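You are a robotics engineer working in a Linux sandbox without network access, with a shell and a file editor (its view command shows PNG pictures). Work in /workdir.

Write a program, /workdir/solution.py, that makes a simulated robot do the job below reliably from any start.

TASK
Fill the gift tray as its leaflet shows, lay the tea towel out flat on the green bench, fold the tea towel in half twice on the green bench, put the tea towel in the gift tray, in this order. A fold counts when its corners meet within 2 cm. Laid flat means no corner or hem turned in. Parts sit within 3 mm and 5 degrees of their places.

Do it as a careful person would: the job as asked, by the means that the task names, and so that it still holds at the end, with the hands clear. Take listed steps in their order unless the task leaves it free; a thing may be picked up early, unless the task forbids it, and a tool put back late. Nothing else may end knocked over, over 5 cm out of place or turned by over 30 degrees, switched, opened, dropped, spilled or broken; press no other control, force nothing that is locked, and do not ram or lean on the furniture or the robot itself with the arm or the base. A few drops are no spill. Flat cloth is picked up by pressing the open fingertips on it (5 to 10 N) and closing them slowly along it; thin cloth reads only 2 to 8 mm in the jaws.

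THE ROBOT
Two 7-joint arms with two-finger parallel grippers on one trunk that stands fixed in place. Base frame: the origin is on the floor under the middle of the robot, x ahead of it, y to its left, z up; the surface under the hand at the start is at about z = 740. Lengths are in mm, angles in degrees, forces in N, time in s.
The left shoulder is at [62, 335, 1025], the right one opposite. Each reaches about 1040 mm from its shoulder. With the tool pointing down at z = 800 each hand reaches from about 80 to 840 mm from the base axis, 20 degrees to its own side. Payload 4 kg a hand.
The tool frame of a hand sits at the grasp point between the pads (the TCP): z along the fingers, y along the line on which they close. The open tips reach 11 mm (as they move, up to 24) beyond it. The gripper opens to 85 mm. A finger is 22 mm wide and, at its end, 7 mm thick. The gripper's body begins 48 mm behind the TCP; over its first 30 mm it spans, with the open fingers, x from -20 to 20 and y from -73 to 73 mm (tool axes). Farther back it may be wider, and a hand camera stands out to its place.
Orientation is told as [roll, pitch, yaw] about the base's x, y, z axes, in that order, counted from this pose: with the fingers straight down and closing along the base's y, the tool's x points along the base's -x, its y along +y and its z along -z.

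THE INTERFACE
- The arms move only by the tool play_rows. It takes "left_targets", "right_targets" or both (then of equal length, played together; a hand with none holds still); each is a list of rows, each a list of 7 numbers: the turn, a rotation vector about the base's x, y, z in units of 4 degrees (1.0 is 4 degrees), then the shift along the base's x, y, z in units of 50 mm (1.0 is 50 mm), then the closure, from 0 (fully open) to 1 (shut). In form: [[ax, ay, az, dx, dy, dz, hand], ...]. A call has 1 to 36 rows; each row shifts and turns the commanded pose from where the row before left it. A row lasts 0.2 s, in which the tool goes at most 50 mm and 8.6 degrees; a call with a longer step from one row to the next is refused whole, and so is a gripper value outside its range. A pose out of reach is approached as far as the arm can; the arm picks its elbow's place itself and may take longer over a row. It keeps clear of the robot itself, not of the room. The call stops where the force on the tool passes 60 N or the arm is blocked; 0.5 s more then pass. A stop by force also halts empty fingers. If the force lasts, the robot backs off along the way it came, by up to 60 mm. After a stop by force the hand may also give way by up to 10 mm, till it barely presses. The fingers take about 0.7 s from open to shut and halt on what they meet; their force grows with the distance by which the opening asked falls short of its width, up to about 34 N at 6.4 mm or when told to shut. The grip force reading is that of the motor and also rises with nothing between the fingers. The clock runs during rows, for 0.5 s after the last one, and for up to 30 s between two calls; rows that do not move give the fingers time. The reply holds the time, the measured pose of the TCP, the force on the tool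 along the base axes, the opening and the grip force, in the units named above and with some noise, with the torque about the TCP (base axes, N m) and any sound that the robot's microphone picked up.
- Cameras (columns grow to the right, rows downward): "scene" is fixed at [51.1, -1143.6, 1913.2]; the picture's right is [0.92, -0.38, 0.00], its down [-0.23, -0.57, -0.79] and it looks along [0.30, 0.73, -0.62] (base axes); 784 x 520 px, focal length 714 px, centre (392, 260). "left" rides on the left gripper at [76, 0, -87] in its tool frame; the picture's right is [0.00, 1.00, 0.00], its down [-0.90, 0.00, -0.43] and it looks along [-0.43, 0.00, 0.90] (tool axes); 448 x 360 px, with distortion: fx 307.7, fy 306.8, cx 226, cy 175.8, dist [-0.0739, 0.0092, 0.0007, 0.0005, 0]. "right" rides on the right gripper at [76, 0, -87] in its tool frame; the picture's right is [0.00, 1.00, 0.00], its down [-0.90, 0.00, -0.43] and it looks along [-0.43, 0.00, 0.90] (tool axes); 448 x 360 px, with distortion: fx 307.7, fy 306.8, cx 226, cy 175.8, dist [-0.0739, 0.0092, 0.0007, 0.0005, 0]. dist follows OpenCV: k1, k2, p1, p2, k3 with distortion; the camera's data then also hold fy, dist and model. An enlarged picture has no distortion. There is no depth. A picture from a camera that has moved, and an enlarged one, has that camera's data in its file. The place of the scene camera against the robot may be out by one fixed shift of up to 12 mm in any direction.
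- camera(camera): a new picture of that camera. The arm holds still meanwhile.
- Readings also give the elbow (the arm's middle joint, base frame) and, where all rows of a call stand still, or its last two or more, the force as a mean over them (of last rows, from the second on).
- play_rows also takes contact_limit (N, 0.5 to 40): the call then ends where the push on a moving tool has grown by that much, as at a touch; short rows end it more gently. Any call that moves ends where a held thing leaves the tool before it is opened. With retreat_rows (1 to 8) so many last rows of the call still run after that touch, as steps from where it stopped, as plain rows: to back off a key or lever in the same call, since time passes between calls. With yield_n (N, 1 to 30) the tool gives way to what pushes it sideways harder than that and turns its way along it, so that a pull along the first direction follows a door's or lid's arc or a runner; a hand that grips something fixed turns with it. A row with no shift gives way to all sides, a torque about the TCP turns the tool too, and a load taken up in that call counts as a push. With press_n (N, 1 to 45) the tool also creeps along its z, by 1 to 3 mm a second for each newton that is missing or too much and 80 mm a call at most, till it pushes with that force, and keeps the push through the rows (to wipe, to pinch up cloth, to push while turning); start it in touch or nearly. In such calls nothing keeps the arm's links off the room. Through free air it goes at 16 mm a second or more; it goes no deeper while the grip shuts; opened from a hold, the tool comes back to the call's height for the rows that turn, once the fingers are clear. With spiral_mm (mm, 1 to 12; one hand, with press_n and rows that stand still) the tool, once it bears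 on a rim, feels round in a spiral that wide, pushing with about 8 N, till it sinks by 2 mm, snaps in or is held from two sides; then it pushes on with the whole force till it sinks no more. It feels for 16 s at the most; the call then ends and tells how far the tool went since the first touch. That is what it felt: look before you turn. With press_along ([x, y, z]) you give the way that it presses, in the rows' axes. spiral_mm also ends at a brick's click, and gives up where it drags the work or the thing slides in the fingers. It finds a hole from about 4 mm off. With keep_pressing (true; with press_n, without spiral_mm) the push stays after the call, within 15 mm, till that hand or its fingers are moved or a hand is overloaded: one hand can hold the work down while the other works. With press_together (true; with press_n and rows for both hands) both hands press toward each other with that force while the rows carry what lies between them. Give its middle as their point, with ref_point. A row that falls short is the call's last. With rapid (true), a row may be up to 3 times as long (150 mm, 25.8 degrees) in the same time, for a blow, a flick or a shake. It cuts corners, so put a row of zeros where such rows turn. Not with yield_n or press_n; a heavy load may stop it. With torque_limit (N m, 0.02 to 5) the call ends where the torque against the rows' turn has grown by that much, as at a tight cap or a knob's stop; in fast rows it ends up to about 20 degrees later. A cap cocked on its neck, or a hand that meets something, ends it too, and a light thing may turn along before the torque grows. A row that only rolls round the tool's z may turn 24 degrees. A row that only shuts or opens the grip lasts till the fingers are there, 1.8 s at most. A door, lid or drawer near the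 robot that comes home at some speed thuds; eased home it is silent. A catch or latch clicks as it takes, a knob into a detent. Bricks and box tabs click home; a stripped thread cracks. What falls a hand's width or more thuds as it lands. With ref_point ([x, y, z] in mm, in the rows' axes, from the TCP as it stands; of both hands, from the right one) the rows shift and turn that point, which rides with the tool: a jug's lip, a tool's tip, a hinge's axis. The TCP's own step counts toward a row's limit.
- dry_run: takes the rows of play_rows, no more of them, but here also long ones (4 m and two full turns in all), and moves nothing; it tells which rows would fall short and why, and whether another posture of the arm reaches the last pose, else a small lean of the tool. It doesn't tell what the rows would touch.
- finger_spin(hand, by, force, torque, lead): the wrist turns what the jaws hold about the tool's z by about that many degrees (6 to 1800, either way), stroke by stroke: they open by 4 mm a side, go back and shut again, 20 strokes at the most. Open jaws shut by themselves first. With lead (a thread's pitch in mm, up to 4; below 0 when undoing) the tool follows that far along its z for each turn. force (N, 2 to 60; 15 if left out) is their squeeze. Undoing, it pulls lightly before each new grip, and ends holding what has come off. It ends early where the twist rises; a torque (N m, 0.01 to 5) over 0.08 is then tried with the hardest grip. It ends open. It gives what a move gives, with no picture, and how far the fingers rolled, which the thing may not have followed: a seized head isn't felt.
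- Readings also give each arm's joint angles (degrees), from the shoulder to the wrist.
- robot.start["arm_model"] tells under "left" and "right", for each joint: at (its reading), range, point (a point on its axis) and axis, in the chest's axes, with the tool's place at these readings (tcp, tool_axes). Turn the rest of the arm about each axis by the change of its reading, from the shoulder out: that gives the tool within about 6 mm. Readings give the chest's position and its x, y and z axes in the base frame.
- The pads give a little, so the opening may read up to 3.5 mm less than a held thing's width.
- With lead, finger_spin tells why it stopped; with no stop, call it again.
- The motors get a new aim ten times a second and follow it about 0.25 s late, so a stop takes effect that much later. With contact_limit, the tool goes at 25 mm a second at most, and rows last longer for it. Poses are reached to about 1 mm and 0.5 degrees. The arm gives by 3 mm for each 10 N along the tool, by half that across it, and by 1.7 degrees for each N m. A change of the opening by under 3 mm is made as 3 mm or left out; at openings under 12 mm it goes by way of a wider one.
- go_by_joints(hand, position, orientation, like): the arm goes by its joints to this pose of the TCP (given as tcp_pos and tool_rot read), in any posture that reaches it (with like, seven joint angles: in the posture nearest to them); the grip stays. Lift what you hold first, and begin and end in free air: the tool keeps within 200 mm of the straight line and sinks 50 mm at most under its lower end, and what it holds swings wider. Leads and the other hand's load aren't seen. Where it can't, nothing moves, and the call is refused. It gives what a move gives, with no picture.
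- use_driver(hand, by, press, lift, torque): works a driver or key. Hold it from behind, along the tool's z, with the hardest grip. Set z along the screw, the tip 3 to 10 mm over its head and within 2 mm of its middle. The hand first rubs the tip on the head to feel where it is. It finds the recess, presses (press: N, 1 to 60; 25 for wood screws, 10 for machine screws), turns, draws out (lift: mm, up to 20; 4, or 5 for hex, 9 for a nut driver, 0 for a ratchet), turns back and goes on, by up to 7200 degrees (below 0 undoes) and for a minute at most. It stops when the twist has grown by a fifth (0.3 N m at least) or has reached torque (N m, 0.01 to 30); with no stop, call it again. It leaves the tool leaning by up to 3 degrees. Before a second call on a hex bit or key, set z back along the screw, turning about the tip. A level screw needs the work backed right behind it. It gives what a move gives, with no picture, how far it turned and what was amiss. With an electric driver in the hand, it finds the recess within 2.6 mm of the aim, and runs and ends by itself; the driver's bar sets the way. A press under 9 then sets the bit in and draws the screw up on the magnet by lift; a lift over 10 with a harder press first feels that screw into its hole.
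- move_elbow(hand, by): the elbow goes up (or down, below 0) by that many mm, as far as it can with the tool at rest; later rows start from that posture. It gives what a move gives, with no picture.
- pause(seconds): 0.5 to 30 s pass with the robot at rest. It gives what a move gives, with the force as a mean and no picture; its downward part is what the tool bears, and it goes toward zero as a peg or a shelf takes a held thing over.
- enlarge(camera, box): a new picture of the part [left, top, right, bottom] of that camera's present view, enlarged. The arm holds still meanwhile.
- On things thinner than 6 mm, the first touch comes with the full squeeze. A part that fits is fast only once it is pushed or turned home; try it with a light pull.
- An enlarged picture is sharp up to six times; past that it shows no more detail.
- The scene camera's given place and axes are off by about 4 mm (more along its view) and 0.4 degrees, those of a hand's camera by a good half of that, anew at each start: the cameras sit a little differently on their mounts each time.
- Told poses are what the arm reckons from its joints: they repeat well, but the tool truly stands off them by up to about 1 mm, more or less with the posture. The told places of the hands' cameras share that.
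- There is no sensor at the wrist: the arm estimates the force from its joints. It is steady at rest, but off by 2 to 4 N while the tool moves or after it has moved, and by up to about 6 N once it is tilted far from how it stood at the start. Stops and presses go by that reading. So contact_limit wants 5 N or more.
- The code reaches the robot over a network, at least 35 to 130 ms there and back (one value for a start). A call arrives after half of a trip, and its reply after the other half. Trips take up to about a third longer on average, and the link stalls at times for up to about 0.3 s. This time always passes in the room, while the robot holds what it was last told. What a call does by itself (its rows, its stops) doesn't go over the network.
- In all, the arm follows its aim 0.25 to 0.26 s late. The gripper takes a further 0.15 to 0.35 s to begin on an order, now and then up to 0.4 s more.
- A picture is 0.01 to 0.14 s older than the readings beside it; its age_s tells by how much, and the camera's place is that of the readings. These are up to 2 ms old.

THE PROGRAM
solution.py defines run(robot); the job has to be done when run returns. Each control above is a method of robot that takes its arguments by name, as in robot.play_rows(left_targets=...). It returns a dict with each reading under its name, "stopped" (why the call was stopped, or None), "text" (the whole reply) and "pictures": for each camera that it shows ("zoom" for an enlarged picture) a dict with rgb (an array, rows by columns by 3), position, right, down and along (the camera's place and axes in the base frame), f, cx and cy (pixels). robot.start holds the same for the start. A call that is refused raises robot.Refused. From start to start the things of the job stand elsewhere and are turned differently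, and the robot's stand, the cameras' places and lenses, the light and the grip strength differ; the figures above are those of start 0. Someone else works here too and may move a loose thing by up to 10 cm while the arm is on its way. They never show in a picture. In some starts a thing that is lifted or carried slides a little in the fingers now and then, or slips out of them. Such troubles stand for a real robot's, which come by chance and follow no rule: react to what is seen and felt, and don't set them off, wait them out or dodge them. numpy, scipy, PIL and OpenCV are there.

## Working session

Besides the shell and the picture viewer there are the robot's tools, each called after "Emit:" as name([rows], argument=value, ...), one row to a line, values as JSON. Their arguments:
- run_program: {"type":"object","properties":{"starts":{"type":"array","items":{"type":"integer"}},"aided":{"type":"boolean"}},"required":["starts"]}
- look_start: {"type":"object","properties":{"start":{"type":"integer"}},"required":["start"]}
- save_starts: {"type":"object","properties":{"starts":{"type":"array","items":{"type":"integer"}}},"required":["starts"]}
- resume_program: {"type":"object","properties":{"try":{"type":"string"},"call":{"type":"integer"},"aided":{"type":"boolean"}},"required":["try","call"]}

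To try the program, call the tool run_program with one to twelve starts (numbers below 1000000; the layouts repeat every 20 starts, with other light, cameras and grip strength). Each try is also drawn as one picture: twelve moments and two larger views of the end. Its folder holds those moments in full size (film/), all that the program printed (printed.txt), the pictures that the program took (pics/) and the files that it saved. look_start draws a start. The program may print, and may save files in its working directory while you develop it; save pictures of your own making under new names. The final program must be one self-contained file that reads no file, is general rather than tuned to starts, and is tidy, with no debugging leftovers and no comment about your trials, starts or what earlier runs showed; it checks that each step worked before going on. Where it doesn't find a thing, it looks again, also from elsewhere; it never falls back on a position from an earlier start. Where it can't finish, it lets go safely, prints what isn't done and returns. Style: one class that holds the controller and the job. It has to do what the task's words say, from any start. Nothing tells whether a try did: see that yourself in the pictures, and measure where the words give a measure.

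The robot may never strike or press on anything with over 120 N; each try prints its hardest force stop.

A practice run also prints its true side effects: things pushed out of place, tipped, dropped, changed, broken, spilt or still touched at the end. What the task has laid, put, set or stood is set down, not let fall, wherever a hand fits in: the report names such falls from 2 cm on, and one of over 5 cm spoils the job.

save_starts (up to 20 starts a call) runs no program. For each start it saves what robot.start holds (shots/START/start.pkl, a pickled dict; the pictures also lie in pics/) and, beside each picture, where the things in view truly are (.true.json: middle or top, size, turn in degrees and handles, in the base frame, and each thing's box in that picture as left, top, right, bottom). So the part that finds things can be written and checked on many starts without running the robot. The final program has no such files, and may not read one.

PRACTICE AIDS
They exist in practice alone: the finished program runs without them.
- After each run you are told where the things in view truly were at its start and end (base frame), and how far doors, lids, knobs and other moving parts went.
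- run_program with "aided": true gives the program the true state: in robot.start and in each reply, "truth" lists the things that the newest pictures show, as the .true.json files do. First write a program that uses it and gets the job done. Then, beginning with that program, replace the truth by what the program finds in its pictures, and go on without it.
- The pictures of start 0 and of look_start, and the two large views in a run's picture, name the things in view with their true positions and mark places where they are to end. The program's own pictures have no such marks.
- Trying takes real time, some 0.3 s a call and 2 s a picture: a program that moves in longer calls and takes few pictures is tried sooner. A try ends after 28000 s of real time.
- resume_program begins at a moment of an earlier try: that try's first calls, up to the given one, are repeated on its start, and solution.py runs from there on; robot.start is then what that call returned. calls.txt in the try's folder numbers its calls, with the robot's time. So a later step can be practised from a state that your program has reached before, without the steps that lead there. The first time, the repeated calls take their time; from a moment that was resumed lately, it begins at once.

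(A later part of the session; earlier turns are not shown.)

```bash
cd /workdir; cat dev/60_towel.py
```

```text
    # ------------------------------------------------------------------ seeing the towel

    def plan_bench(self):
        """Finds the free stretch of the bench and the place on it where the towel is folded."""
        x, y = self.grid[:, 0, 0], self.grid[0, :, 1]
        free = self.largest((self.heights[(x > self.front) & (x < 580)] == BENCH).all(axis=0) & (y > -470) & (y < 240))
        self.zone = y[free].min(), y[free].max()
        if self.zone[1] - self.zone[0] < LENGTH + 50.0:
            raise Failed("there is no room for the towel on the bench")
        middle = np.clip(-135.0, self.zone[0] + LENGTH / 2 + 50.0, self.zone[1] - LENGTH / 2 - 60.0)
        self.back = x[np.argmax((self.heights[:, np.abs(y - middle) < LENGTH / 2 + 10.0] > BENCH).any(axis=1) & (x > 580) | (x > 700))]
        self.spot = np.array([max(min(self.back - 200.0, 455.0), self.front + 25.0 + WIDTH / 2), middle])
        self.note('R zone', np.array(self.zone), self.spot, self.back)  #DBG

    def view_towel(self):
        """Looks down on the towel with both hands, and over the whole bench if it is not wholly in view."""
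        self.rise(900.0)
        self.closure = dict.fromkeys(HANDS, 0.0)
        pictures = []
        for x, apart in ((450.0, 190.0), (370.0, 260.0)):
            self.move({hand: ((x, self.spot[1] + 70.0 * (self.steps[-1:] == ["fold"]) + apart * side, 1120.0), (-90.0 * side, 8.0, 0.0)) for hand, side in SIDE.items()}, still=2)
            pictures += [self.picture(hand) for hand in HANDS]
            shape = self.shape_of(pictures, whole=True)
            if shape is not None:
                return shape
        shape = self.shape_of(pictures + self.survey())
        if shape is None:
            raise Failed("the tea towel was not found")
        return shape

    def shape_of(self, pictures, height=BENCH + 3.0, whole=False):
        tints, seen = self.from_above(pictures, height)
        mask = ndimage.binary_fill_holes(self.towel_mask(tints, seen))
        self.debug_shape(pictures, tints, seen, mask)  #DBG
        if not mask.any() or whole and (ndimage.binary_dilation(mask) & ~seen).sum() > 10:
            return None
        mask = self.largest(ndimage.binary_erosion(mask, self.disc(CELL)) | self.is_red(tints) & mask)
        points = self.grid[mask & ~ndimage.binary_erosion(mask)]
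        box = cv2.boxPoints(cv2.minAreaRect(points.astype(np.float32)))
        left = max((self.unit(side) for side in box - np.roll(box, 1, axis=0)), key=lambda way: way[1])
        ahead = -self.leftward(left)
        corners = np.array([self.extreme(points, way) for way in (left - ahead, left + ahead, ahead - left, -left - ahead)])
        slopes = np.stack(np.gradient(cv2.GaussianBlur(tints[..., 0], (0, 0), 0.7)), -1)
        return Shape(mask, points, slopes * ndimage.binary_erosion(mask, self.disc(6))[..., None], corners, left, ahead)

    def extreme(self, points, way):
        """Where the points reach farthest in a direction."""
        way = self.unit(way)
        reach = points @ way
        point = points[reach > reach.max() - 2.0].mean(axis=0)
        return point + (reach.max() - point @ way) * way

    def squared(self, shape):
        """The corners in which straight lines along the outline's sides meet; a curled tip does not shift them."""
        corners = shape.corners.copy()
        for ends in ([0, 1], [1, 2], [2, 3], [3, 0]):
            first, second = shape.corners[ends]
            side = second - first
            normal = self.leftward(self.unit(side))
            along, off = (shape.points - first) @ side / (side @ side), (shape.points - first) @ normal
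            keep = (np.abs(along - 0.5) < 0.4) & (np.abs(off) < 25.0)
            if keep.sum() > 10:
                corners[ends] += np.outer(np.polyval(np.polyfit(along[keep], off[keep], 1), [0.0, 1.0]), normal)
        return corners

    def stripes_along(self, shape, region, way):
        """The share of the pattern in a region that runs in this direction."""
        slopes = shape.stripes[region]
        return ((slopes @ self.leftward(way)) ** 2).sum() / ((slopes ** 2).sum() + 1e-3)

    def corner_angle(self, shape, point, radius=24.0):
        return 360.0 * shape.mask[np.linalg.norm(self.grid - point, axis=-1) < radius].mean()

    def is_folded(self, shape, folds, slack=0.0):
        """Whether the towel lies as a clean rectangle of the size that it has after so many folds.

        A turned hem makes the outline smaller, a layer that lies off the others makes it larger.
        """
        least, most, blunt = OUTLINES[folds]
        a, b, c, d = shape.corners
        if np.abs(np.linalg.norm([[a - d, b - a], [b - c, c - d]], axis=-1) - least).max() > 70.0:
            return False
        a, b, c, d = corners = self.squared(shape)
        sides = np.linalg.norm([[a - d, b - a], [b - c, c - d]], axis=-1)
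        gaps = np.linalg.norm(corners - shape.corners, axis=1)
        filled = shape.mask.sum() * CELL ** 2 / cv2.contourArea(corners.astype(np.float32))
        way = shape.ahead if folds else shape.left
        stripes = [self.stripes_along(shape, np.linalg.norm(self.grid - corner, axis=-1) < 75.0, way) for corner in corners]
        self.note('R folded?', folds, sides.ravel().round(), 'gaps', gaps.round(), round(filled, 3), np.array(stripes).round(2).tolist())  #DBG
        return bool((sides > least).all() and (sides < most).all() and gaps.max() < blunt + slack and 0.96 < filled < 1.05 and min(stripes) > 0.8)

    def tips_of(self, shape):
        hull = cv2.convexHull(shape.points.astype(np.float32))
        return cv2.approxPolyDP(hull, 7.0, True)[:, 0].astype(float)

    def best_tips(self, shape, point):
        """The outline's tips, those first that are far from a point and as sharp as a corner."""
        return sorted(self.tips_of(shape), key=lambda tip: 1.5 * max(self.corner_angle(shape, tip) - 100.0, 0.0) - np.linalg.norm(tip - point))

    def find_hems(self, shape):
        """The long hems that lie uppermost, the best first: each as its left and right end and the way into the cloth."""
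        tips, middle, options = self.tips_of(shape), self.grid[shape.mask].mean(axis=0), []
        for first, second in itertools.permutations(tips, 2):
            length, along = np.linalg.norm(first - second), self.unit(first - second)
            if along[1] > 0.3 and LENGTH - 90 < length < LENGTH + 20:
                inward = self.leftward(along) * np.sign(self.leftward(along) @ (middle - first))
                depth, way = (self.grid - second) @ inward, (self.grid - second) @ along
                band = (depth > 10) & (depth < 70) & (way > 30) & (way < length - 30)
                covered, striped = shape.mask[band].mean(), self.stripes_along(shape, band, along)
                clear_end = max(self.stripes_along(shape, band & part, along) for part in (way < 130, way > length - 130))
                blunt = sum(max(self.corner_angle(shape, end) - 100.0, 0.0) for end in (first, second))
                self.note('hem?', first, second, round(length), round(covered, 2), round(striped, 2), round(clear_end, 2), round(blunt), round(depth[shape.mask].max()))  #DBG
                if covered > 0.7 and (striped > 0.7 or clear_end > 0.85 and blunt < 30.0) and depth[shape.mask].max() > 0.65 * WIDTH:
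                    merit = striped - abs(length - LENGTH) / 150 - blunt / 200 + 0.25 * inward[0]
                    options.append((merit, (first, second, inward)))
        return [hem for _, hem in sorted(options, key=lambda option: -option[0])]

    def find_corner(self, hand, grip, reach=35.0):
        """The grip with its corner seen anew from close by; on a hem it is where the lines of the two edges meet."""
        picture = self.picture(hand)
        grid = grip.corner + np.stack(np.mgrid[-120:121, -120:121], -1)
        tints, seen = self.from_above([picture], BENCH + 3.0, grid)
        mask = self.towel_mask(tints, seen, 1.0, 200.0) & (np.linalg.norm(grid - grip.corner, axis=-1) < reach + 20.0)
        points = grid[ndimage.binary_erosion(mask) | self.is_red(tints) & mask] - grip.corner
        shift = self.extreme(points, grip.outward) if len(points) else np.full(2, np.inf)
        if grip.depth and len(points):
            depth, out = points @ grip.across, points @ grip.outward
            end = out[depth < depth.min() + 32.0].max()
            shift = end * grip.outward + depth[np.abs(end - out - 30.0) < 20.0].min(initial=99.0) * grip.across
        self.debug_corner(picture, grip.corner, grip.corner + shift if len(points) else None)  #DBG
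        if np.linalg.norm(shift) > reach:
            raise Failed("the towel was moved")
        return grip._replace(corner=grip.corner + shift)
```

```bash
cd /workdir; cat dev/10_head.py dev/20_arms.py dev/dbg.py; cat exp/all.py exp/m7.py
```

```text
"""Fill the gift tray, then spread the tea towel, fold it twice and lay it in the tray.

Lengths are in mm and angles in degrees, in the robot's base frame. A hand's attitude is
(yaw, tilt, lean): a turn about the vertical, about the line on which the fingers close and
across that line. All seeing is done with the cameras on the hands.
"""
import contextlib
import itertools
from collections import namedtuple

import cv2
import numpy as np
from scipy import ndimage, optimize
from scipy.spatial.transform import Rotation

JOBS = ("fill the gift tray", "lay the tea towel out flat", "fold the tea towel twice", "put the tea towel in the tray")

BENCH = 740.0
HANDS = ("left", "right")
SIDE = {"left": 1.0, "right": -1.0}
SHOULDER = {"left": np.array([62.0, 335.0, 1025.0]), "right": np.array([62.0, -335.0, 1025.0])}
CAMERA = np.array([76.0, 0.0, -87.0])  # in the tool frame
CAMERA_PITCH = 25.5
WRIST = 309.0  # from the TCP back to the wrist's bend
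FULL_OPENING = 85.0
TIP_FRONT = 8.7  # where the camera sees the fingertips' rounded front edge, along the tool's x
HOME = {  # position, attitude and joint angles
    "left": ((450.0, 240.0, 1110.0), (90.0, 0.0, 0.0), (22.0, 11.0, 12.0, 84.0, -2.0, 85.0, 77.0)),
    "right": ((470.0, -170.0, 1110.0), (-90.0, 0.0, 0.0), (24.0, 16.0, 0.0, 78.0, 0.0, 86.0, 66.0)),
}
DOWN = np.diag([-1.0, 1.0, -1.0])
UP = np.array([0.0, 0.0, 1.0])
AHEAD = np.array([1.0, 0.0])
PRESS = {"press_n": 8, "press_along": [0.0, 0.0, -1.0]}

# The map of the bench: cell [i, j] lies at MAP_ORIGIN + CELL * (i, j).
MAP_ORIGIN, MAP_SHAPE, CELL = np.array([140.0, -720.0]), (430, 690), 2.0

# A tint is (log red/green, log blue/green) less that of the bench.
WOOD = (0.38, -0.08)

# rings: (radius, depth under the top) of the edges seen from above; grip: how far the
# fingertips come down the side; spot: radius and depth of the patch that has the tint.
Part = namedtuple("Part", "radius height grip rings tint spot")
PARTS = {
    "tin": Part(25.0, 42.0, 19.0, ((25.0, 0.0),), (0.26, 0.10), (22.0, 3.0)),
    "lid": Part(28.5, 12.0, 9.0, ((28.0, 0.3),), (0.50, -0.30), (26.0, 0.0)),
    "jar": Part(17.0, 58.0, 24.0, ((17.0, 0.3), (14.5, 0.3)), (0.85, 0.14), (9.0, 12.0)),
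    "cork": Part(16.5, 22.0, 9.0, ((16.2, 0.3), (16.5, 11.0)), (0.45, -0.12), (14.0, 3.0)),
    "votive": Part(20.0, 40.0, 21.0, ((20.0, 0.0),), (0.46, -0.82), (18.0, 10.0)),
}

# The tray's first axis points from its middle to the insert with the wells.
TRAY_HALF, TRAY_HEIGHT, TRAY_FLOOR, INSERT_TOP, INSERT_EDGE = 140.0, 30.0, 4.0, 22.0, 60.0
WELLS = {"tin": ((97.0, 81.0), 26.3), "jar": ((97.0, -4.5), 17.7), "votive": ((97.0, -85.0), 21.2)}
CHAMFER = 1.6
COMPARTMENT = (-38.0, 0.0), (188.0, 264.0)  # the free room beside the insert: middle and size

# The leaflet's steps: a part, the well it goes to, and for a closure the part that it is pressed on.
STEPS = (("tin", "tin", None), ("lid", "tin", "tin"), ("jar", "jar", None), ("cork", "jar", "jar"), ("votive", "votive", None))
SEAT = {"tin": 8.0, "lid": 41.0, "jar": 8.0, "cork": 56.0, "votive": 8.0}  # each part's foot over the bench when it is home

LENGTH, WIDTH = 434.0, 290.0  # the towel
DIAGONAL_TRAIL = 305.0  # a towel that is dragged by a corner trails at least this far behind the hand
# The towel's outline after 0, 1 and 2 folds: its least and its greatest size across and along x, and how blunt a corner may be.
OUTLINES = (((423.0, 280.0), (446.0, 301.0), 11.0), ((281.0, 204.0), (308.0, 230.0), 15.0), ((125.0, 200.0), (165.0, 238.0), 26.0))
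INSET = 24.0  # how far from a corner the towel is held
LAYER = 2.0  # the cloth's thickness

# corners: near left, far left, far right, near right; left and ahead: the ways that its sides run.
Shape = namedtuple("Shape", "mask points stripes corners left ahead")
# A pinch this far in from a corner; the fingers stand this wide open and close along across. With no depth, the
# corner's tip lies between them. Else one finger starts on the bench and the other this deep in from a hem.
# The hand rolls so much toward the cloth, and has its camera outward (1) or inward (-1) if there is room.
Grip = namedtuple("Grip", "corner outward inset across width depth roll camera", defaults=(0.0, 0.0, 1.0))


class Failed(Exception):
    """A step that could not be done."""


class GiftTrayJob:
    def __init__(self, robot):
        self.robot = robot
        self.state = robot.start
        self.closure = {hand: 0.0 for hand in HANDS}
        self.mount_error = {hand: np.zeros(3) for hand in HANDS}
        self.bench_tint = {}
        self.grid = MAP_ORIGIN + CELL * np.stack(np.indices(MAP_SHAPE), -1)
        self.places = {}
        self.placed = []
        self.load = np.zeros((0, 3))
        self.clicked = False
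        self.tray = None
        self.heights = None
        self.heap = None
        self.front = None
        self.back = None
        self.zone = None
        self.spot = None
        self.steps = []
        self.done = []

    # ------------------------------------------------------------------ moving

    def call(self, control, **arguments):
        reply = getattr(self.robot, control)(**arguments)
        if "left_tcp_pos" in reply:
            self.state = reply
            self.clicked |= any(word in str(reply.get("heard", "")) for word in ("snap", "click"))
        return reply

    def position(self, hand):
        return np.array(self.state[hand + "_tcp_pos"], float)

    def axes(self, hand):
        return Rotation.from_euler("xyz", self.state[hand + "_tool_rot"], degrees=True).as_matrix() @ DOWN

    def attitude(self, hand):
        return np.array(self.state[hand + "_tool_rot"][::-1], float)

    def opening(self, hand):
        return self.state[hand + "_opening"]

    @staticmethod
    def axes_of(attitude):
        return Rotation.from_euler("xyz", np.asarray(attitude, float)[..., ::-1], degrees=True).as_matrix() @ DOWN

    @staticmethod
    def wrap(angle):
        return (angle + 180.0) % 360.0 - 180.0

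    @staticmethod
    def heading(vector):
        return np.degrees(np.arctan2(vector[1], vector[0]))

    @staticmethod
    def direction(angle):
        return np.array([np.cos(np.radians(angle)), np.sin(np.radians(angle))])

    @staticmethod
    def unit(vector):
        return np.asarray(vector, float) / max(np.linalg.norm(vector), 1e-9)

    @staticmethod
    def leftward(vector):
        return np.array([-vector[1], vector[0]], float)

    @staticmethod
    def at(point, height):
        return np.array([point[0], point[1], height], float)

    @staticmethod
    def other(hand):
        return "right" if hand == "left" else "left"

    def tip(self, hand):
        """Where the shut fingertips are."""
        return self.position(hand) + self.tip_length(0.0) * self.axes(hand)[:, 2]

    def pose(self, tip, attitude, opening=0.0):
        """The pose that has the middle between the fingertips at this point."""
        return np.asarray(tip, float) - self.tip_length(opening) * self.axes_of(attitude)[:, 2], np.asarray(attitude, float)

    def leaning(self, yaw, lean):
        """The attitude of a hand whose wrist leans from over the fingertips; lean is a level vector as long as the angle."""
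        turn = Rotation.from_rotvec(self.at(self.leftward(lean), 0.0), degrees=True)
        return (turn * Rotation.from_euler("z", yaw, degrees=True)).as_euler("xyz", degrees=True)[::-1]

    def upright(self, hand):
        """A hand's attitude as the yaw and the lean that leaning takes."""
        axes = self.axes(hand)
        lean = -self.unit(axes[:2, 2]) * np.degrees(np.arccos(min(-axes[2, 2], 1.0)))
        return self.heading(-(self.axes_of(self.leaning(0.0, -lean)) @ DOWN @ axes)[:, 0]), lean

    def free_yaw(self, hand, position, yaw):
        """The yaw counted from the middle of the range that the last joint has at this place."""
        middle = self.heading(position[:2] - SHOULDER[hand][:2]) + (192.0 if hand == "left" else -192.0)
        return self.wrap(yaw - middle)

    def yaw_change(self, hand, position, yaw):
        """The turn that leads to this yaw at this place and keeps the last joint in its range."""
        here, now = self.position(hand), self.attitude(hand)[0]
        swing = self.wrap(self.heading(position[:2] - SHOULDER[hand][:2]) - self.heading(here[:2] - SHOULDER[hand][:2]))
        joint = self.state[hand + "_joint angles"][6] * (-1.0 if hand == "left" else 1.0)
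        turns = self.wrap(yaw - now) + np.array([0.0, -360.0, 360.0])
        return turns[np.argmin(np.maximum(np.abs(joint + turns - swing), 160.0) + 0.01 * np.abs(turns))]

    def reaches(self, hand, position, attitude):
        """Whether the arm has this pose well within its range."""
        wrist = position - WRIST * self.axes_of(attitude)[:, 2] - SHOULDER[hand]
        return 258.0 < np.linalg.norm(wrist) < 715.0 and abs(self.free_yaw(hand, position, attitude[0])) < 145.0

    def play(self, paths, still=0, **options):
        """Takes each hand through its list of (position, attitude) poses, one pose a row."""
        rows = {}
        for hand, path in paths.items():
            position, axes, rows[hand] = self.position(hand), self.axes(hand), []
            for target, attitude in path:
                turned = self.axes_of(attitude)
                turn = np.degrees(Rotation.from_matrix(turned @ axes.T).as_rotvec())
                rows[hand].append([*(turn / 4.0), *((target - position) / 50.0), self.closure[hand]])
                position, axes = target, turned
            rows[hand] += [[0.0] * 6 + [self.closure[hand]]] * still
        return self.play_rows(rows, **options)

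    def play_rows(self, rows, **options):
        count = len(next(iter(rows.values())))
        size = int(np.ceil(count / np.ceil(count / 36)))
        for first in range(0, count, size):
            targets = {hand + "_targets": np.array(part[first:first + size], float).tolist() for hand, part in rows.items()}
            reply = self.call("play_rows", **targets, **options)
            if reply["stopped"]:
                break
        return reply

    def move(self, goals, step=45.0, still=0, **options):
        """Moves the hands together on straight lines; a goal is (position, attitude), None keeps either."""
        spans, count = {}, 1
        for hand, (position, attitude) in goals.items():
            here, now = self.position(hand), self.attitude(hand)
            position = here if position is None else np.asarray(position, float)
            turn = np.zeros(3)
            if attitude is not None:
                turn = np.array([self.yaw_change(hand, position, attitude[0]), *(np.array(attitude[1:]) - now[1:])])
            spans[hand] = here, position - here, now, turn
            sweep = np.hypot(abs(turn[0]) + 0.5 * abs(turn[2]), np.abs(turn[1:]).sum())
            count = max(count, int(np.ceil(max(np.linalg.norm(position - here) / step, sweep / 8.0))))
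        parts = np.arange(1, count + 1) / count
        paths = {hand: [(here + part * shift, now + part * turn) for part in parts] for hand, (here, shift, now, turn) in spans.items()}
        return self.play(paths, still, **options)

    def go(self, hand, position=None, attitude=None, **options):
        return self.move({hand: (position, attitude)}, **options)

    def shift(self, hand, by, **options):
        return self.go(hand, self.position(hand) + by, **options)

    def settle(self, *hands):
        return self.play({hand: [] for hand in hands}, still=2)

    def set_opening(self, hands, width, rows=1):
        """Takes the fingers to this width, in as many rows."""
        target = float(np.clip(1.0 - width / FULL_OPENING, 0.0, 1.0))
        steps = {hand: np.linspace(1.0 - min(self.opening(hand) / FULL_OPENING, 1.0), target, rows + 1)[1:] for hand in hands}
        self.closure.update({hand: target for hand in hands})
        return self.play_rows({hand: [[0.0] * 6 + [value] for value in steps[hand]] for hand in hands})


import json, pickle, time, traceback
np.set_printoptions(precision=1, suppress=True, linewidth=250)
class Dev(GiftTrayJob):
    shots = 2; press = 8; style = 0; creep = 0.4
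    def __init__(self, robot):
        self.f = open('log.txt', 'w'); self.n = 0; self.truth = {}; self.t0 = time.time(); self.k = 0
        super().__init__(robot); self.take(robot.start)
    def take(self, r):
        for o in r.get('truth') or []:
            self.truth[o['name'] + ('_top' if 'top' in o else '')] = o
    def note(self, *a):
        print('#', *a, file=self.f, flush=True)
    def call(self, control, **k):
        self.n += 1
        try: r = super().call(control, **k)
        except Exception as e:
            self.note('REFUSED', control, e); self.n -= 1; raise
        self.take(r)
        if 'left_tcp_pos' in r:
            hs = [h for h in HANDS if h + '_targets' in k or k.get('hand') == h] or HANDS
            o = {a: b for a, b in k.items() if 'targets' not in a}
            s = f"[{self.n} t{r['t']:.0f}] " + ('' if control == 'play_rows' else control + ' ') + (str(o) if o else '')
            for h in hs:
                s += f" {h[0].upper()} p{r[h+'_tcp_pos']} a{[round(v) for v in r[h+'_tool_rot'][::-1]]} F{r[h+'_wrist_force']} o{r[h+'_opening']} g{r[h+'_gripper_force']} j3={r[h+'_joint angles'][2]:.0f} j7={r[h+'_joint angles'][6]:.0f} ey={r[h+'_elbow'][1]:.0f}".replace(', ', ' ')
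            extra = [l for l in r['text'].split('\n') if not l.startswith(('t:', 'left_', 'right_', 'chest', 'left joints', 'right joints'))]
            print(s, ' | '.join(extra), file=self.f, flush=True)
        return r
    def dump(self, name, obj):
        self.k += 1; pickle.dump(obj, open(f'{self.k:03d}_{name}.pkl', 'wb'))
    def show(self, name, im):
        self.k += 1; cv2.imwrite(f'{self.k:03d}_{name}.jpg', np.clip(im, 0, 255).astype(np.uint8)[:, :, ::-1]); self.note('saved', f'{self.k:03d}_{name}')
    def true_towel(self):
        if not self.truth: return None
        t = self.truth.get('tea towel')
        if t: self.note('TRUE towel', np.array(t['own_corners']).astype(int).tolist(), t['lies_open'], t['top_z']); return np.array(t['own_corners'])
def run(robot):
    j = Dev(robot)
    try: experiment(j)
    except Exception: j.note(traceback.format_exc()); print('CRASH', traceback.format_exc()[-300:])
    j.note('real time', round(time.time() - j.t0))
def _debug_rings(self, picture, pts, share, score, args):
    self.dump('ring', ({k: v for k, v in picture.items() if k not in ('tint', 'free')}, args, self.mount_error, dict(self.truth))); self.k -= 1
    im = picture['rgb'].copy()
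    im[picture['free'] < 0.5] //= 2
    for u, v in self.project(picture, pts[::2]):
        cv2.circle(im, (int(round(u)), int(round(v))), 1, (255, 0, 255), -1)
    cv2.putText(im, f'{share:.2f} {score:.2f}', (5, 350), 0, 0.6, (255, 255, 0), 2)
    self.show('ring', im)
Dev.debug_rings = _debug_rings
NAMES = dict(zip(PARTS, ['candle tin', 'tin lid', 'match jar', 'jar cork', 'beeswax votive']))
def _true_part(self, name):
    o = self.truth.get(NAMES[name])
    if o: self.note('TRUE', name, o['centre'], o['foot_top_z'], 'tilt', o['tilt'], 'yaw', o['yaw'])
def _true_tray_frame(self, p):
    o = self.truth.get('gift tray')
    if not o: return None
    a = self.direction(o['yaw']); d = p[:2] - o['centre'][:2]
    return np.array([d @ a, d @ [-a[1], a[0]]])
Dev.true_part = _true_part; Dev.true_tray_frame = _true_tray_frame

def _resume(self):
    for h in HANDS: self.closure[h] = 1.0 if self.opening(h) < 12 else 1 - min(self.opening(h) / 85, 1)
Dev.resume = _resume
def _variant(self):
    import os
    for k in range(40):
        try: os.mkdir(f'/workdir/tmp_v/{k}'); return k
        except FileExistsError: continue
Dev.variant = _variant
def _true_line(self):
    t = self.truth.get('tea towel')
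    if not t: return ''
    c = np.array(t['own_corners']); d = [round(np.linalg.norm(c[a] - c[b])) for a, b in ((0, 1), (3, 2), (0, 3), (1, 2), (0, 2), (1, 3))]
    return f"TRUE {c.astype(int).tolist()} open {t['lies_open']} top {t['top_z']:.0f} d {d}".replace(', ', ',')
Dev.true_line = _true_line
def _rgb(t):
    g = np.exp(t[..., 2] + 5.0); return np.clip(np.dstack([g * np.exp(t[..., 0] - .23), g, g * np.exp(t[..., 1] - .21)]), 0, 255).astype(np.uint8)
def _debug_shape(self, pictures, tints, seen, mask):
    self.dump('shape', ([{k: v for k, v in p.items() if k not in ('tint', 'free')} for p in pictures], dict(self.truth), self.mount_error, self.bench_tint)); self.k -= 1
    im = _rgb(tints) * seen[..., None].astype(np.uint8)
    im[mask & ~ndimage.binary_erosion(mask)] = (0, 0, 255)
    t = self.truth.get('tea towel')
    for c in (t['own_corners'] if t else []):
        i, k = ((np.array(c[:2]) - MAP_ORIGIN) / CELL).round().astype(int); cv2.circle(im, (int(k), int(i)), 3, (255, 255, 0), 1)
    lo = 100 if not mask.any() or self.grid[mask][:, 1].mean() < 150 else 290
    self.show('shape', np.ascontiguousarray(im[10:290, lo:lo + 400][::-1, ::-1])); self.note('R view', self.true_line())
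Dev.debug_shape = _debug_shape
def _debug_corner(self, picture, guess, corner):
    im = picture['rgb'].copy()
    for p, col in ((guess, (0, 0, 255)), (corner, (255, 255, 0))):
        if p is not None: cv2.circle(im, tuple(int(v) for v in self.project(picture, self.at(p, 743.0))), 4, col, 1)
    self.show('corner', im)
    t = self.truth.get('tea towel'); near = None
    if t and corner is not None:
        c = np.array(t['own_corners']); near = (c - self.at(corner, 740))[np.argsort(np.linalg.norm(c[:, :2] - corner, axis=1))[:2]].round().tolist()
    self.note('corner', guess, corner, 'true minus seen', near)
Dev.debug_corner = _debug_corner
def _debug_held(self, what, hands):
    if self.truth:
        if not hands: self.call('camera', camera='left')
        for h in list(hands)[:self.shots if what.split()[0] in ('down','free','packet') or self.steps[-1:] != ['diagonal'] else 0]: self.show(what.split()[0], self.call('camera', camera=h)['pictures'][h]['rgb'])
    self.note('R', what, self.n, [self.opening(h) for h in hands], [self.tip(h).round().astype(int).tolist() for h in hands], self.true_line())
Dev.debug_held = _debug_held
def _refind(self):
    for h in HANDS: self.robot.start.setdefault('pictures', {})[h] = self.call('camera', camera=h)['pictures'][h]
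    self.resume(); self.survey(); self.placed = [s[0] for s in STEPS]; self.done = [JOBS[0]]
    for name, well, _ in STEPS: self.places[name] = self.at(self.tray_point(WELLS[well][0]), BENCH + SEAT[name] + PARTS[name].height)
Dev.refind = _refind
def closeup(j, spots, tag):
    goals={}
    for hand,(point,yaw) in spots.items():
        att=np.array([yaw,-9.5,0.0]); lens=j.lens(hand,np.zeros(3),j.axes_of(att))
        goals[hand]=(point-180.0*lens['along']-lens['position'],att); j.closure[hand]=0.0
    j.move({h:(j.at(p,880.0),a) for h,(p,a) in goals.items()}); j.move(goals,still=2)
    for hand,(point,yaw) in spots.items():
        p=j.picture(hand,point,55.0)
        j.dump(tag,({k:v for k,v in p.items() if k not in ('tint','free')},dict(j.truth),j.bench_tint,point)); j.k-=1
        im=p['rgb'].copy(); t=j.truth.get('tea towel')
        for c in (t['own_corners'] if t else []):
            cv2.circle(im,tuple(int(v) for v in np.clip(j.project(p,np.array(c,float)),-999,999)),2,(255,255,0),1)
        j.show(tag,im)
    j.rise(880.0)
def experiment(j):
    real=j.view_towel; n=[0]
    class Stop(Exception): pass
    def view():
        n[0]+=1
        if j.steps[-1:]==['tray']: raise Stop()
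        shape=real()
        if j.steps[-1:]==['fold']:
            a,b,c,d=j.squared(shape)
            if np.linalg.norm(a-d)>240 and np.linalg.norm(a-b)<260: closeup(j,{'left':(j.at(a+(14,-14),744),-65.0),'right':(j.at(d+(14,14),744),65.0)},'half')
            elif np.linalg.norm(a-d)<200:
                j.park('right'); closeup(j,{'left':(j.at(a+(14,-14),748),-65.0)},'quarter'); closeup(j,{'left':(j.at(b+(-14,-14),748),-100.0)},'quarter')
        if n[0]>12 or (j.steps[-2:]==['fold','fold'] and not j.is_folded(shape,2) and np.linalg.norm(a-d)<200 and j.put_in_tray(shape) is not None): raise Stop()
        return shape
    j.view_towel=view
    try: j.run()
    except Stop: pass
def closeup(j, spots, tag):
    goals={}
    for hand,(point,yaw) in spots.items():
        att=np.array([yaw,-9.5,0.0]); lens=j.lens(hand,np.zeros(3),j.axes_of(att))
        goals[hand]=(point-180.0*lens['along']-lens['position'],att); j.closure[hand]=0.0
    j.move({h:(j.at(p,880.0),a) for h,(p,a) in goals.items()}); j.move(goals,still=2)
    for hand,(point,yaw) in spots.items():
        p=j.picture(hand,point,55.0)
        j.dump(tag,({k:v for k,v in p.items() if k not in ('tint','free')},dict(j.truth),j.bench_tint,point)); j.k-=1
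        im=p['rgb'].copy(); t=j.truth.get('tea towel')
        for c in (t['own_corners'] if t else []):
            cv2.circle(im,tuple(int(v) for v in np.clip(j.project(p,np.array(c,float)),-999,999)),2,(255,255,0),1)
        j.show(tag,im)
    j.rise(880.0)
def experiment(j):
    j.refind(); j.plan_bench()
    shape=j.view_towel(); j.is_folded(shape,0)
    j.smooth_towel(shape)
    shape=j.view_towel(); j.is_folded(shape,0)
    j.fold_first(shape)
    shape=j.view_towel(); j.is_folded(shape,1); j.note('R HALF',j.n)
    j.fold_second(shape)
    shape=j.view_towel(); j.is_folded(shape,2); j.note('R PACKET',j.n)
    j.put_in_tray(shape)
```

```bash
cd /workdir; cat dev/30_see.py dev/40_room.py
```

```text
    # ------------------------------------------------------------------ seeing

    def picture(self, hand, around=None, radius=None):
        """A new picture from a hand at rest; with a point and a radius, that spot enlarged."""
        if around is None:
            picture = dict(self.call("camera", camera=hand)["pictures"][hand])
        else:
            lens = self.lens(hand, self.position(hand), self.axes(hand))
            size = np.array(lens["rgb"].shape[1::-1], float)
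            half = np.minimum(radius * lens["f"] / ((around - lens["position"]) @ lens["along"]) * size / size[1], size / 2)
            middle = np.clip(self.project(lens, around), half, size - half)
            box = [int(value) for value in (*(middle - half), *(middle + half))]
            picture = dict(self.call("enlarge", camera=hand, box=box)["pictures"]["zoom"])
        return self.develop(picture, hand, self.position(hand), self.opening(hand))

    def lens(self, hand, position, axes):
        """The data of a hand's camera for some pose of the tool."""
        turned = axes @ Rotation.from_euler("y", -CAMERA_PITCH, degrees=True).as_matrix()
        return dict(self.robot.start["pictures"][hand], position=position + axes @ (CAMERA + self.mount_error[hand]),
                    right=turned[:, 1], down=-turned[:, 0], along=turned[:, 2])

    def develop(self, picture, hand, position, opening):
        """Adds the tool's pose, the tints and the mask of what the hand's own fingers leave free."""
        axes = np.column_stack([-picture["down"], picture["right"], picture["along"]])
        axes = axes @ Rotation.from_euler("y", CAMERA_PITCH, degrees=True).as_matrix()
        picture.update(hand=hand, tcp=position, axes=axes, opening=opening,
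                       position=position + axes @ (CAMERA + self.mount_error[hand]))
        logs = np.log(cv2.GaussianBlur(picture["rgb"].astype(np.float32), (0, 0), 0.6) + 4.0)
        tint = np.dstack([logs[..., 0] - logs[..., 1], logs[..., 2] - logs[..., 1], logs[..., 1]])
        if hand not in self.bench_tint:
            green = (tint[..., 0] + tint[..., 1] < -0.25) & (tint[..., 0] < -0.1) & (tint[..., 2] > 4.1)
            self.bench_tint[hand] = np.median(tint[green], axis=0)
        picture["tint"] = tint - self.bench_tint[hand]
        free = np.ones(tint.shape[:2], np.uint8)
        half, tip = opening / 2, self.tip_length(opening)
        pad = (13.0, ((half - 0.5, tip + 1), (half + 17, tip + 1), (half - 0.5, tip - 40), (half + 17, tip - 40)))
        knuckle = (20.0, ((half + 4, tip - 36), (half + 38, tip - 34), (half, tip - 50), (80.0, -62.0)))
        for width, corners in (pad, knuckle):
            for side in (-1.0, 1.0):
                outline = np.array([[x, side * y, z] for x in (-width, width) for y, z in corners])
                pixels = np.clip(self.project(picture, position + outline @ axes.T), -20000, 20000)
                cv2.fillConvexPoly(free, cv2.convexHull(pixels.astype(np.int32)), 0)
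        picture["free"] = free.astype(np.float32)
        return picture

    def calibrate(self, hand, pictures):
        """Finds how far a camera is off its nominal place from where it sees the open fingers' dark pads."""
        tip = self.tip_length(FULL_OPENING)
        x, y = np.arange(-8.0, 17.0, 0.1), np.arange(33.0, 56.0, 0.1)
        corners = []
        for side in (-1.0, 1.0):
            plane = np.stack(np.meshgrid(x, side * y, tip, indexing="ij"), -1)[:, :, 0]
            view = np.max([self.sample(picture, picture["tcp"] + plane @ picture["axes"].T, "tint")[0][..., 2] for picture in pictures], axis=0)
            inner = y[np.argmin(ndimage.gaussian_filter1d(view[np.abs(x + 2) < 3].mean(axis=0), 3, order=1))]
            front = x[np.argmax(ndimage.gaussian_filter1d(view[:, np.abs(y - inner - 2.0) < 0.5].mean(axis=1), 3, order=1))]
            corners.append([front, side * inner])
        seen = np.mean(corners, axis=0)
        scale = (corners[1][1] - corners[0][1]) / FULL_OPENING
        true = np.array([*((TIP_FRONT, 0.0) - (seen - CAMERA[:2]) / scale), tip - (tip - CAMERA[2]) / scale])
        self.mount_error[hand] = np.clip(true - CAMERA, -5.0, 5.0)
        self.note('mount', hand, self.mount_error[hand], np.array(corners).ravel())  #DBG

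    @staticmethod
    def tip_length(opening):
        """How far the fingertips reach beyond the TCP."""
        return 24.3 - 0.93 * (57.0 - np.sqrt(57.0 ** 2 - (opening / 2 - 4.7) ** 2))

    @staticmethod
    def project(picture, points):
        offset = np.asarray(points, float) - picture["position"]
        depth = np.maximum(offset @ picture["along"], 1.0)
        x, y = offset @ picture["right"] / depth, offset @ picture["down"] / depth
        if "dist" in picture:
            k1, k2, p1, p2, k3 = picture["dist"]
            square = np.minimum(x * x + y * y, 1.5)
            gain = 1 + square * (k1 + square * (k2 + square * k3))
            x, y = (x * gain + 2 * p1 * x * y + p2 * (square + 2 * x * x),
                    y * gain + 2 * p2 * x * y + p1 * (square + 2 * y * y))
        return np.stack([picture["cx"] + picture["f"] * x, picture["cy"] + picture.get("fy", picture["f"]) * y], -1)

    def sample(self, picture, points, *layers):
        """The values of some layers of a picture where an array of points shows in it."""
        pixels = self.project(picture, points).astype(np.float32)
        return [cv2.remap(picture[layer] if isinstance(layer, str) else layer, pixels[..., 0], pixels[..., 1], cv2.INTER_LINEAR)
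                for layer in layers]

    def from_above(self, pictures, height, grid=None):
        """The tints on a level plane, each from the picture that sees it most steeply, and where any does."""
        grid = self.grid if grid is None else grid
        points = np.dstack([grid, np.full(grid.shape[:2], height)])
        tints, best = np.zeros(points.shape, np.float32), np.full(grid.shape[:2], np.inf)
        for picture in pictures:
            tint, free = self.sample(picture, points, "tint", "free")
            slant = np.linalg.norm(grid - picture["position"][:2], axis=-1) / (picture["position"][2] - height)
            better = (free > 0.99) & (slant < best)
            tints[better], best[better] = tint[better], slant[better]
        return tints, best < 1.3

    @staticmethod
    def likeness(tints, tint, spread):
        return np.exp(-((tints[..., 0] - tint[0]) ** 2 + (tints[..., 1] - tint[1]) ** 2) / spread ** 2).astype(np.float32)

    @staticmethod
    def is_green(tints):
        return (tints[..., 0] < 0.13) & (tints[..., 0] + 0.5 * tints[..., 1] < 0.13) & (np.abs(tints[..., 1] + 0.05) < 0.2)

    @staticmethod
    def is_red(tints):
        return (tints[..., 0] > 0.68) & (tints[..., 1] > -0.25)

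    @staticmethod
    def disc(radius, cell=CELL):
        size = int(np.ceil(radius / cell))
        return (np.hypot(*np.mgrid[-size:size + 1, -size:size + 1]) * cell <= radius).astype(np.uint8)

    @staticmethod
    def largest(mask):
        labels, count = ndimage.label(mask)
        return labels == 1 + np.argmax(np.bincount(labels.ravel())[1:]) if count else np.zeros(mask.shape, bool)

    def in_tray_frame(self, points):
        along = self.direction(self.tray[2])
        return (np.asarray(points)[..., :2] - self.tray[:2]) @ np.array([along, [-along[1], along[0]]]).T

    def tray_point(self, point):
        along = self.direction(self.tray[2])
        return self.tray[:2] + np.asarray(point) @ np.array([along, [-along[1], along[0]]])

    def find_tray(self, pictures):
        """The tray's middle and heading, from its wooden floor and rim around the green insert."""
        tints, seen = self.from_above(pictures, BENCH + TRAY_HEIGHT)
        wood = np.minimum(1.5 * self.likeness(tints, WOOD, 0.17), 1.0)
        image = np.where(seen, wood - self.is_green(tints), 0.0).astype(np.float32)

        def match(angle, scale):
            size = int(225 / CELL / scale)
            offsets = np.stack(np.mgrid[-size:size + 1, -size:size + 1], -1) * CELL * scale
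            along, across = offsets @ self.direction(angle), offsets @ self.direction(angle + 90)
            out = np.maximum(np.abs(along), np.abs(across))
            model = np.select([out > TRAY_HALF + 12, out > TRAY_HALF, out > TRAY_HALF - 8, along > INSERT_EDGE],
                              [0.0, -2.0, np.where(along > INSERT_EDGE, 6.0, 2.0), -0.6], 0.2).astype(np.float32)
            scores = cv2.filter2D(image[::scale, ::scale], -1, model, borderType=cv2.BORDER_CONSTANT) / np.abs(model).sum()
            best = np.unravel_index(np.argmax(scores), scores.shape)
            return scores[best], (*self.grid[::scale, ::scale][best], angle)

        angles = np.arange(0.0, 360.0, 4.0) if self.tray is None else self.tray[2] + np.arange(-24.0, 25.0, 4.0)
        rough = max(match(angle, 2) for angle in angles)[1][2]
        score, tray = max(match(angle, 1) for angle in np.arange(rough - 4.0, rough + 4.1, 0.5))
        self.note('tray', round(score, 2), np.array(tray))  #DBG
        return np.array(tray) if score > 0.45 else None

    def spot_part(self, name, pictures, base=BENCH):
        """Where a round patch of the part's tint and size stands clear of its surroundings."""
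        part, found = PARTS[name], []
        inner = self.disc(part.spot[0]).astype(np.float32)
        outer = self.disc(part.radius + 13).astype(np.float32)
        hole = self.disc(part.radius + 5)
        outer -= np.pad(hole, (len(outer) - len(hole)) // 2)
        for picture in pictures:
            tints, seen = self.from_above([picture], base + part.height - part.spot[1])
            like = self.likeness(tints, part.tint, 0.45 if name == "jar" else 0.16) * seen
            if name == "jar":
                like *= np.clip((tints[..., 0] - 0.3) / 0.25, 0.0, 1.0) * (tints[..., 1] > -0.08)
            around = 1.5 * like + 0.5 * (seen & ~self.is_green(tints))
            scores = cv2.filter2D(like, -1, inner / inner.sum()) - cv2.filter2D(around.astype(np.float32), -1, outer / outer.sum())
            scores[self.heights > BENCH + 45] = -1.0
            for other, place in self.places.items():
                if other != name and other in self.placed:
                    scores[np.linalg.norm(self.grid - place[:2], axis=-1) < 20] = -1.0
            best = np.unravel_index(np.argmax(scores), scores.shape)
            found.append((scores[best], *self.grid[best]))
        score, *place = max(found)
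        self.note('spot', name, np.round(np.array(found), 2).tolist())  #DBG
        return self.at(place, base + part.height) if score > 0.3 else None

    def fit_rings(self, picture, rings, guess, reach, ways=None, normal=UP):
        """Fits circles about one axis to the edges in a picture.

        Their middle is sought within reach of the guess along two ways (level ones if left out).
        Gives the middle and the share of the circles that lies on an edge.
        """
        image = cv2.GaussianBlur(picture["rgb"].astype(np.float32), (0, 0), 1.0)
        first = self.unit(np.cross([0.0, 1.0, 0.0], normal))
        plane = np.array([first, np.cross(normal, first)])
        ways = plane if ways is None else np.asarray(ways)
        spokes = self.direction(np.arange(0, 360, 4)).T @ plane
        outline = np.concatenate([radius * spokes - below * normal for radius, below in rings])
        spokes = np.tile(spokes, (len(rings), 1))

        def edges(middles, width):
            """The contrast across each arc of 20 degrees; clutter cancels out along an arc."""
            points = middles[:, None] + outline
            outside, free = self.sample(picture, points + width * spokes, image, "free")
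            inside, = self.sample(picture, points - width * spokes, image)
            step = (outside - inside) / (np.linalg.norm(outside + inside, axis=-1, keepdims=True) + 60.0)
            step = np.clip(step, -0.06, 0.06).reshape(len(middles), -1, 5, 3)
            contrast = np.maximum(np.linalg.norm(step.mean(axis=2), axis=-1) - 0.5 * np.linalg.norm(step.std(axis=2), axis=-1), 0.0)
            return np.where(free.reshape(step.shape[:3]).min(axis=2) > 0.99, contrast, np.nan)

        def score(middles, width):
            contrast = np.nan_to_num(edges(middles, width), nan=0.006)
            return (contrast / (contrast + 0.02)).mean(axis=1)

        steps = np.arange(-reach, reach + 0.1, 0.5)
        middles = guess + np.stack(np.meshgrid(steps, steps), -1).reshape(-1, 2) @ ways
        scores = np.concatenate([score(chunk, 0.5) for chunk in np.array_split(middles, 1 + len(middles) // 1000)])
        middle = middles[np.argmax(scores)]
        best = optimize.minimize(lambda v: -score((middle + v @ ways)[None], 0.3)[0], np.zeros(2), method="Nelder-Mead",
                                 options={"initial_simplex": 0.3 * np.eye(3, 2, -1), "xatol": 0.02})
        middle = middle + best.x @ ways
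        contrast = edges(middle[None], 0.5)[0].reshape(len(rings), -1)
        visible = ~np.isnan(contrast).any(axis=0)
        share = (contrast[:, visible].max(axis=0) > 0.012).sum() / max(visible.sum(), 0.6 * visible.size)
        self.debug_rings(picture, middle + outline, share, -best.fun, (rings, guess, reach, ways, normal))  #DBG
        return middle, share

    def take_posture(self):
        """Brings both arms over the bench with the elbows upright, clear of the wall."""
        self.set_opening(HANDS, FULL_OPENING)
        self.rise(1000.0)
        self.move({hand: home[:2] for hand, home in HOME.items()})
        for hand, (position, attitude, joints) in HOME.items():
            if abs(self.state[hand + "_joint angles"][2] - joints[2]) > 12.0:
                with contextlib.suppress(self.robot.Refused):
                    self.call("go_by_joints", hand=hand, position=list(position), orientation=list(attitude[::-1]), like=list(joints))

    def survey(self):
        """Looks over the bench with both hands and maps what stands on it."""
        self.take_posture()
        pictures = []
        for left, right in ((240, -170), (90, -370), (-60, -420)):
            self.move({"left": ((450, left, 1110), (90, 0, 0)), "right": ((470, right, 1110), (-90, 0, 0))}, still=2)
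            pictures += [self.picture(hand) for hand in HANDS]
        if self.heights is None:
            for hand in HANDS:
                self.calibrate(hand, [picture for picture in pictures if picture["hand"] == hand])
            pictures = [self.develop(picture, picture["hand"], picture["tcp"], picture["opening"]) for picture in pictures]
        self.map_bench(pictures)
        self.dump('survey', ([{k: v for k, v in p.items() if k not in ('tint', 'free')} for p in pictures], self.truth))  #DBG
        return pictures

    def map_bench(self, pictures):
        """Finds the bench's edges and the tray, and bounds the heights of the other large things."""
        tints, seen = self.from_above(pictures, BENCH)
        green = self.is_green(tints) & seen
        bench = self.largest(cv2.morphologyEx(green.astype(np.uint8), cv2.MORPH_OPEN, self.disc(3)))
        self.front = self.grid[np.argmax(bench.sum(axis=1) > 100), 0, 0] + 8.0
        wall = self.grid[0, np.flatnonzero(bench.sum(axis=0) > 8)[-1], 1] + 2.0
        tray = self.find_tray(pictures)
        self.tray = self.tray if tray is None else tray
        things = seen & ~green & (self.grid[..., 0] > self.front + 6) & (self.grid[..., 1] < wall - 14)
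        in_tray = np.zeros(MAP_SHAPE, bool)
        if self.tray is not None:
            out = np.abs(self.in_tray_frame(self.grid)).max(axis=-1)
            things &= out > TRAY_HALF + 18
            in_tray = out < TRAY_HALF + 2
            wall = max(wall, self.grid[in_tray][:, 1].max())
        towel = self.towel_mask(tints, seen)
        large = cv2.morphologyEx((things & ~towel).astype(np.uint8), cv2.MORPH_CLOSE, self.disc(4))
        large = cv2.morphologyEx(ndimage.binary_fill_holes(large).astype(np.uint8), cv2.MORPH_OPEN, self.disc(36))
        large = cv2.dilate(large, self.disc(16)) & things
        large = ndimage.binary_fill_holes(cv2.morphologyEx(large, cv2.MORPH_CLOSE, self.disc(4)))
        shirts = self.likeness(tints, PARTS["votive"].tint, 0.4) > 0.3
        self.heights = np.full(MAP_SHAPE, BENCH)
        labels, count = ndimage.label(large)
        for label in range(1, count + 1):
            thing = labels == label
            hidden = thing | ~seen
            top = 130.0 if shirts[thing].mean() > 0.5 else 270.0
            self.heights[thing] += np.minimum(20.0 + 2.0 * CELL * ndimage.distance_transform_edt(hidden), top)[thing]
        if self.tray is not None:
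            self.heights[in_tray] = BENCH + TRAY_HEIGHT
            self.heights[out < TRAY_HALF - 12] = BENCH + INSERT_TOP
            self.heights[(out < TRAY_HALF - 12) & (self.in_tray_frame(self.grid)[..., 0] < INSERT_EDGE - 4)] = BENCH + TRAY_FLOOR
        self.heights[self.grid[..., 1] > wall] = 2000.0
        self.heap = np.minimum(2.0 * CELL * ndimage.distance_transform_edt(towel), 100.0) + 15.0 * towel
        self.note('front', self.front, 'wall', wall)  #DBG

    def towel_mask(self, tints, seen, cell=CELL, least=2000.0):
        """The towel: the largest red patch, with the white stripes between."""
        red = self.is_red(tints) & seen
        near = cv2.dilate(red.astype(np.uint8), self.disc(13, cell)) > 0
        cloth = near & seen & (tints[..., 0] + tints[..., 1] > 0.24) & (tints[..., 1] > -0.06) | red
        cloth = cv2.morphologyEx(cloth.astype(np.uint8), cv2.MORPH_CLOSE, self.disc(2, cell))
        labels, count = ndimage.label(cloth)
        reds = np.bincount(labels[red], minlength=count + 1)
        reds[0] = 0
        return (labels == np.argmax(reds)) & (reds.max() * cell ** 2 > least)

    # ------------------------------------------------------------------ keeping clear

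    def outline(self, opening):
        """Points on the outside of a hand, its wrist and the part that it carries, in the tool frame."""
        half, tip = opening / 2, self.tip_length(opening)
        points = [[x, side * y, z] for side in (-1, 1) for x, y, z in (
            (11, half, tip), (-11, half, tip), (11, half + 8, tip), (-11, half + 8, tip), (0, half + 14, tip - 6),
            (17, half + 33, tip - 42), (-17, half + 33, tip - 42), (17, 70, -62), (-17, 70, -62), (0, 75, -90),
            (20, 12, -48), (-20, 12, -48), (-56, 20, -82), (-56, 20, -120), (68, 16, -94), (93, 16, -82),
            (101, 16, -103), (83, 48, -140))]
        for back, radius in ((105, 40), (200, 40), (310, 52)):
            points += [[*(radius * self.direction(angle)), -back] for angle in range(0, 360, 45)]
        return np.vstack([points, self.load])

    def obstacles(self, near, skip=(), towel=True):
        """What stands around a place, as columns (x, y, top)."""
        heights = np.maximum(self.heights, BENCH + self.heap) if towel else self.heights.copy()
        for name, top in self.places.items():
            if name not in skip:
                inside = np.linalg.norm(self.grid - top[:2], axis=-1) < PARTS[name].radius + 2
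                heights[inside] = np.maximum(heights[inside], top[2])
        grid, heights = self.grid[::2, ::2], ndimage.maximum_filter(heights, 2)[::2, ::2]
        keep = (heights > BENCH + 1) & (np.linalg.norm(grid - near[:2], axis=-1) < 230)
        return np.vstack([np.column_stack([grid[keep], heights[keep]]), [near[0], near[1], 0.0]]).astype(np.float32)

    def clearance(self, columns, position, attitude, opening):
        points = (position + self.outline(opening) @ self.axes_of(attitude).T).astype(np.float32)
        gaps = points[:, None] - columns[columns[:, 2] > points[:, 2].min() - 40]
        gaps[..., 2] = np.maximum(gaps[..., 2], 0.0)
        return float(np.sqrt((gaps ** 2).sum(axis=-1).min(initial=1600.0)))

    def best_attitude(self, hand, point, reach, opening, tilts, skip=(), prefer=90.0):
        """The (merit, attitude) that leaves most room when the spot at reach along the fingers is at the point."""
        columns, options = self.obstacles(point, skip), [(-np.inf, None)]
        for tilt in tilts:
            for yaw in range(0, 360, 10):
                attitude = np.array([yaw, tilt, 0.0])
                position = point - reach * self.axes_of(attitude)[:, 2]
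                if self.reaches(hand, position, attitude) and self.reaches(hand, position + 100 * UP, attitude):
                    room = min(self.clearance(columns, position, attitude, opening), 14.0)
                    options.append((room - 0.02 * abs(self.wrap(yaw - prefer)) - 0.2 * abs(tilt), attitude))
        return max(options, key=lambda option: option[0])

    def rise(self, height=930.0):
        """Lifts whichever hands are lower than this, straight up."""
        low = {hand: (self.at(self.position(hand), height), None) for hand in HANDS if self.position(hand)[2] < height - 5}
        if low:
            self.move(low)

    def raise_elbow(self, limit=-8.0):
        """Keeps the left elbow from sinking outward to the wall."""
        for _ in range(2):
            if self.state["left_joint angles"][2] < limit:
                self.call("move_elbow", hand="left", by=120)
            limit -= 15.0

    def travel(self, hand, position, attitude, still=0, skip=()):
        """Goes up, across and down to a pose, by way of the bench's middle where the straight way is tight."""
        here, now = self.position(hand), self.attitude(hand)
        turn = np.array([self.yaw_change(hand, position, attitude[0]), attitude[1] - now[1], attitude[2] - now[2]])
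        routes = []
        for lift in (0.0, 20.0, 40.0, 70.0, 110.0):
            level = max(here[2], position[2]) + lift
            start, end = (self.at(here, level), now), (self.at(position, level), now + turn)
            middle = self.at(np.clip((here[:2] + position[:2]) / 2, (400, -200), (480, 220)), level)
            routes += [[start, end], [start, (middle, now), (middle, now + turn), end]]
        rooms = []
        for route in routes:
            rooms.append(min(self.room_along(hand, first, second, skip) for first, second in zip(route, route[1:])))
            if rooms[-1] > 8.0:
                break
        self.note('travel', hand, position, attitude, np.array(rooms))  #DBG
        stops = [*routes[int(np.argmax(np.array(rooms) - 0.3 * np.arange(len(rooms))))], (position, attitude)]
        stops = [stop for stop, before in zip(stops, [(here, now)] + stops)
                 if np.linalg.norm(stop[0] - before[0]) + np.abs(self.wrap(stop[1] - before[1])).sum() > 0.5] or stops[-1:]
        for number, stop in enumerate(stops, 1):
            reply = self.go(hand, *stop, still=still if number == len(stops) else 0)
            if reply["stopped"]:
                return False
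        return True

    def room_along(self, hand, first, second, skip):
        count = 2 + int(np.linalg.norm(second[0] - first[0]) / 40 + abs(second[1][0] - first[1][0]) / 20)
        room = np.inf
        for part in np.linspace(0.0, 1.0, count):
            position, attitude = (a + part * (b - a) for a, b in zip(first, second))
            wrist = np.linalg.norm(position - WRIST * self.axes_of(attitude)[:, 2] - SHOULDER[hand])
            room = min(room, wrist - 245.0, self.clearance(self.obstacles(position, skip), position, attitude, self.opening(hand)))
        return room
```

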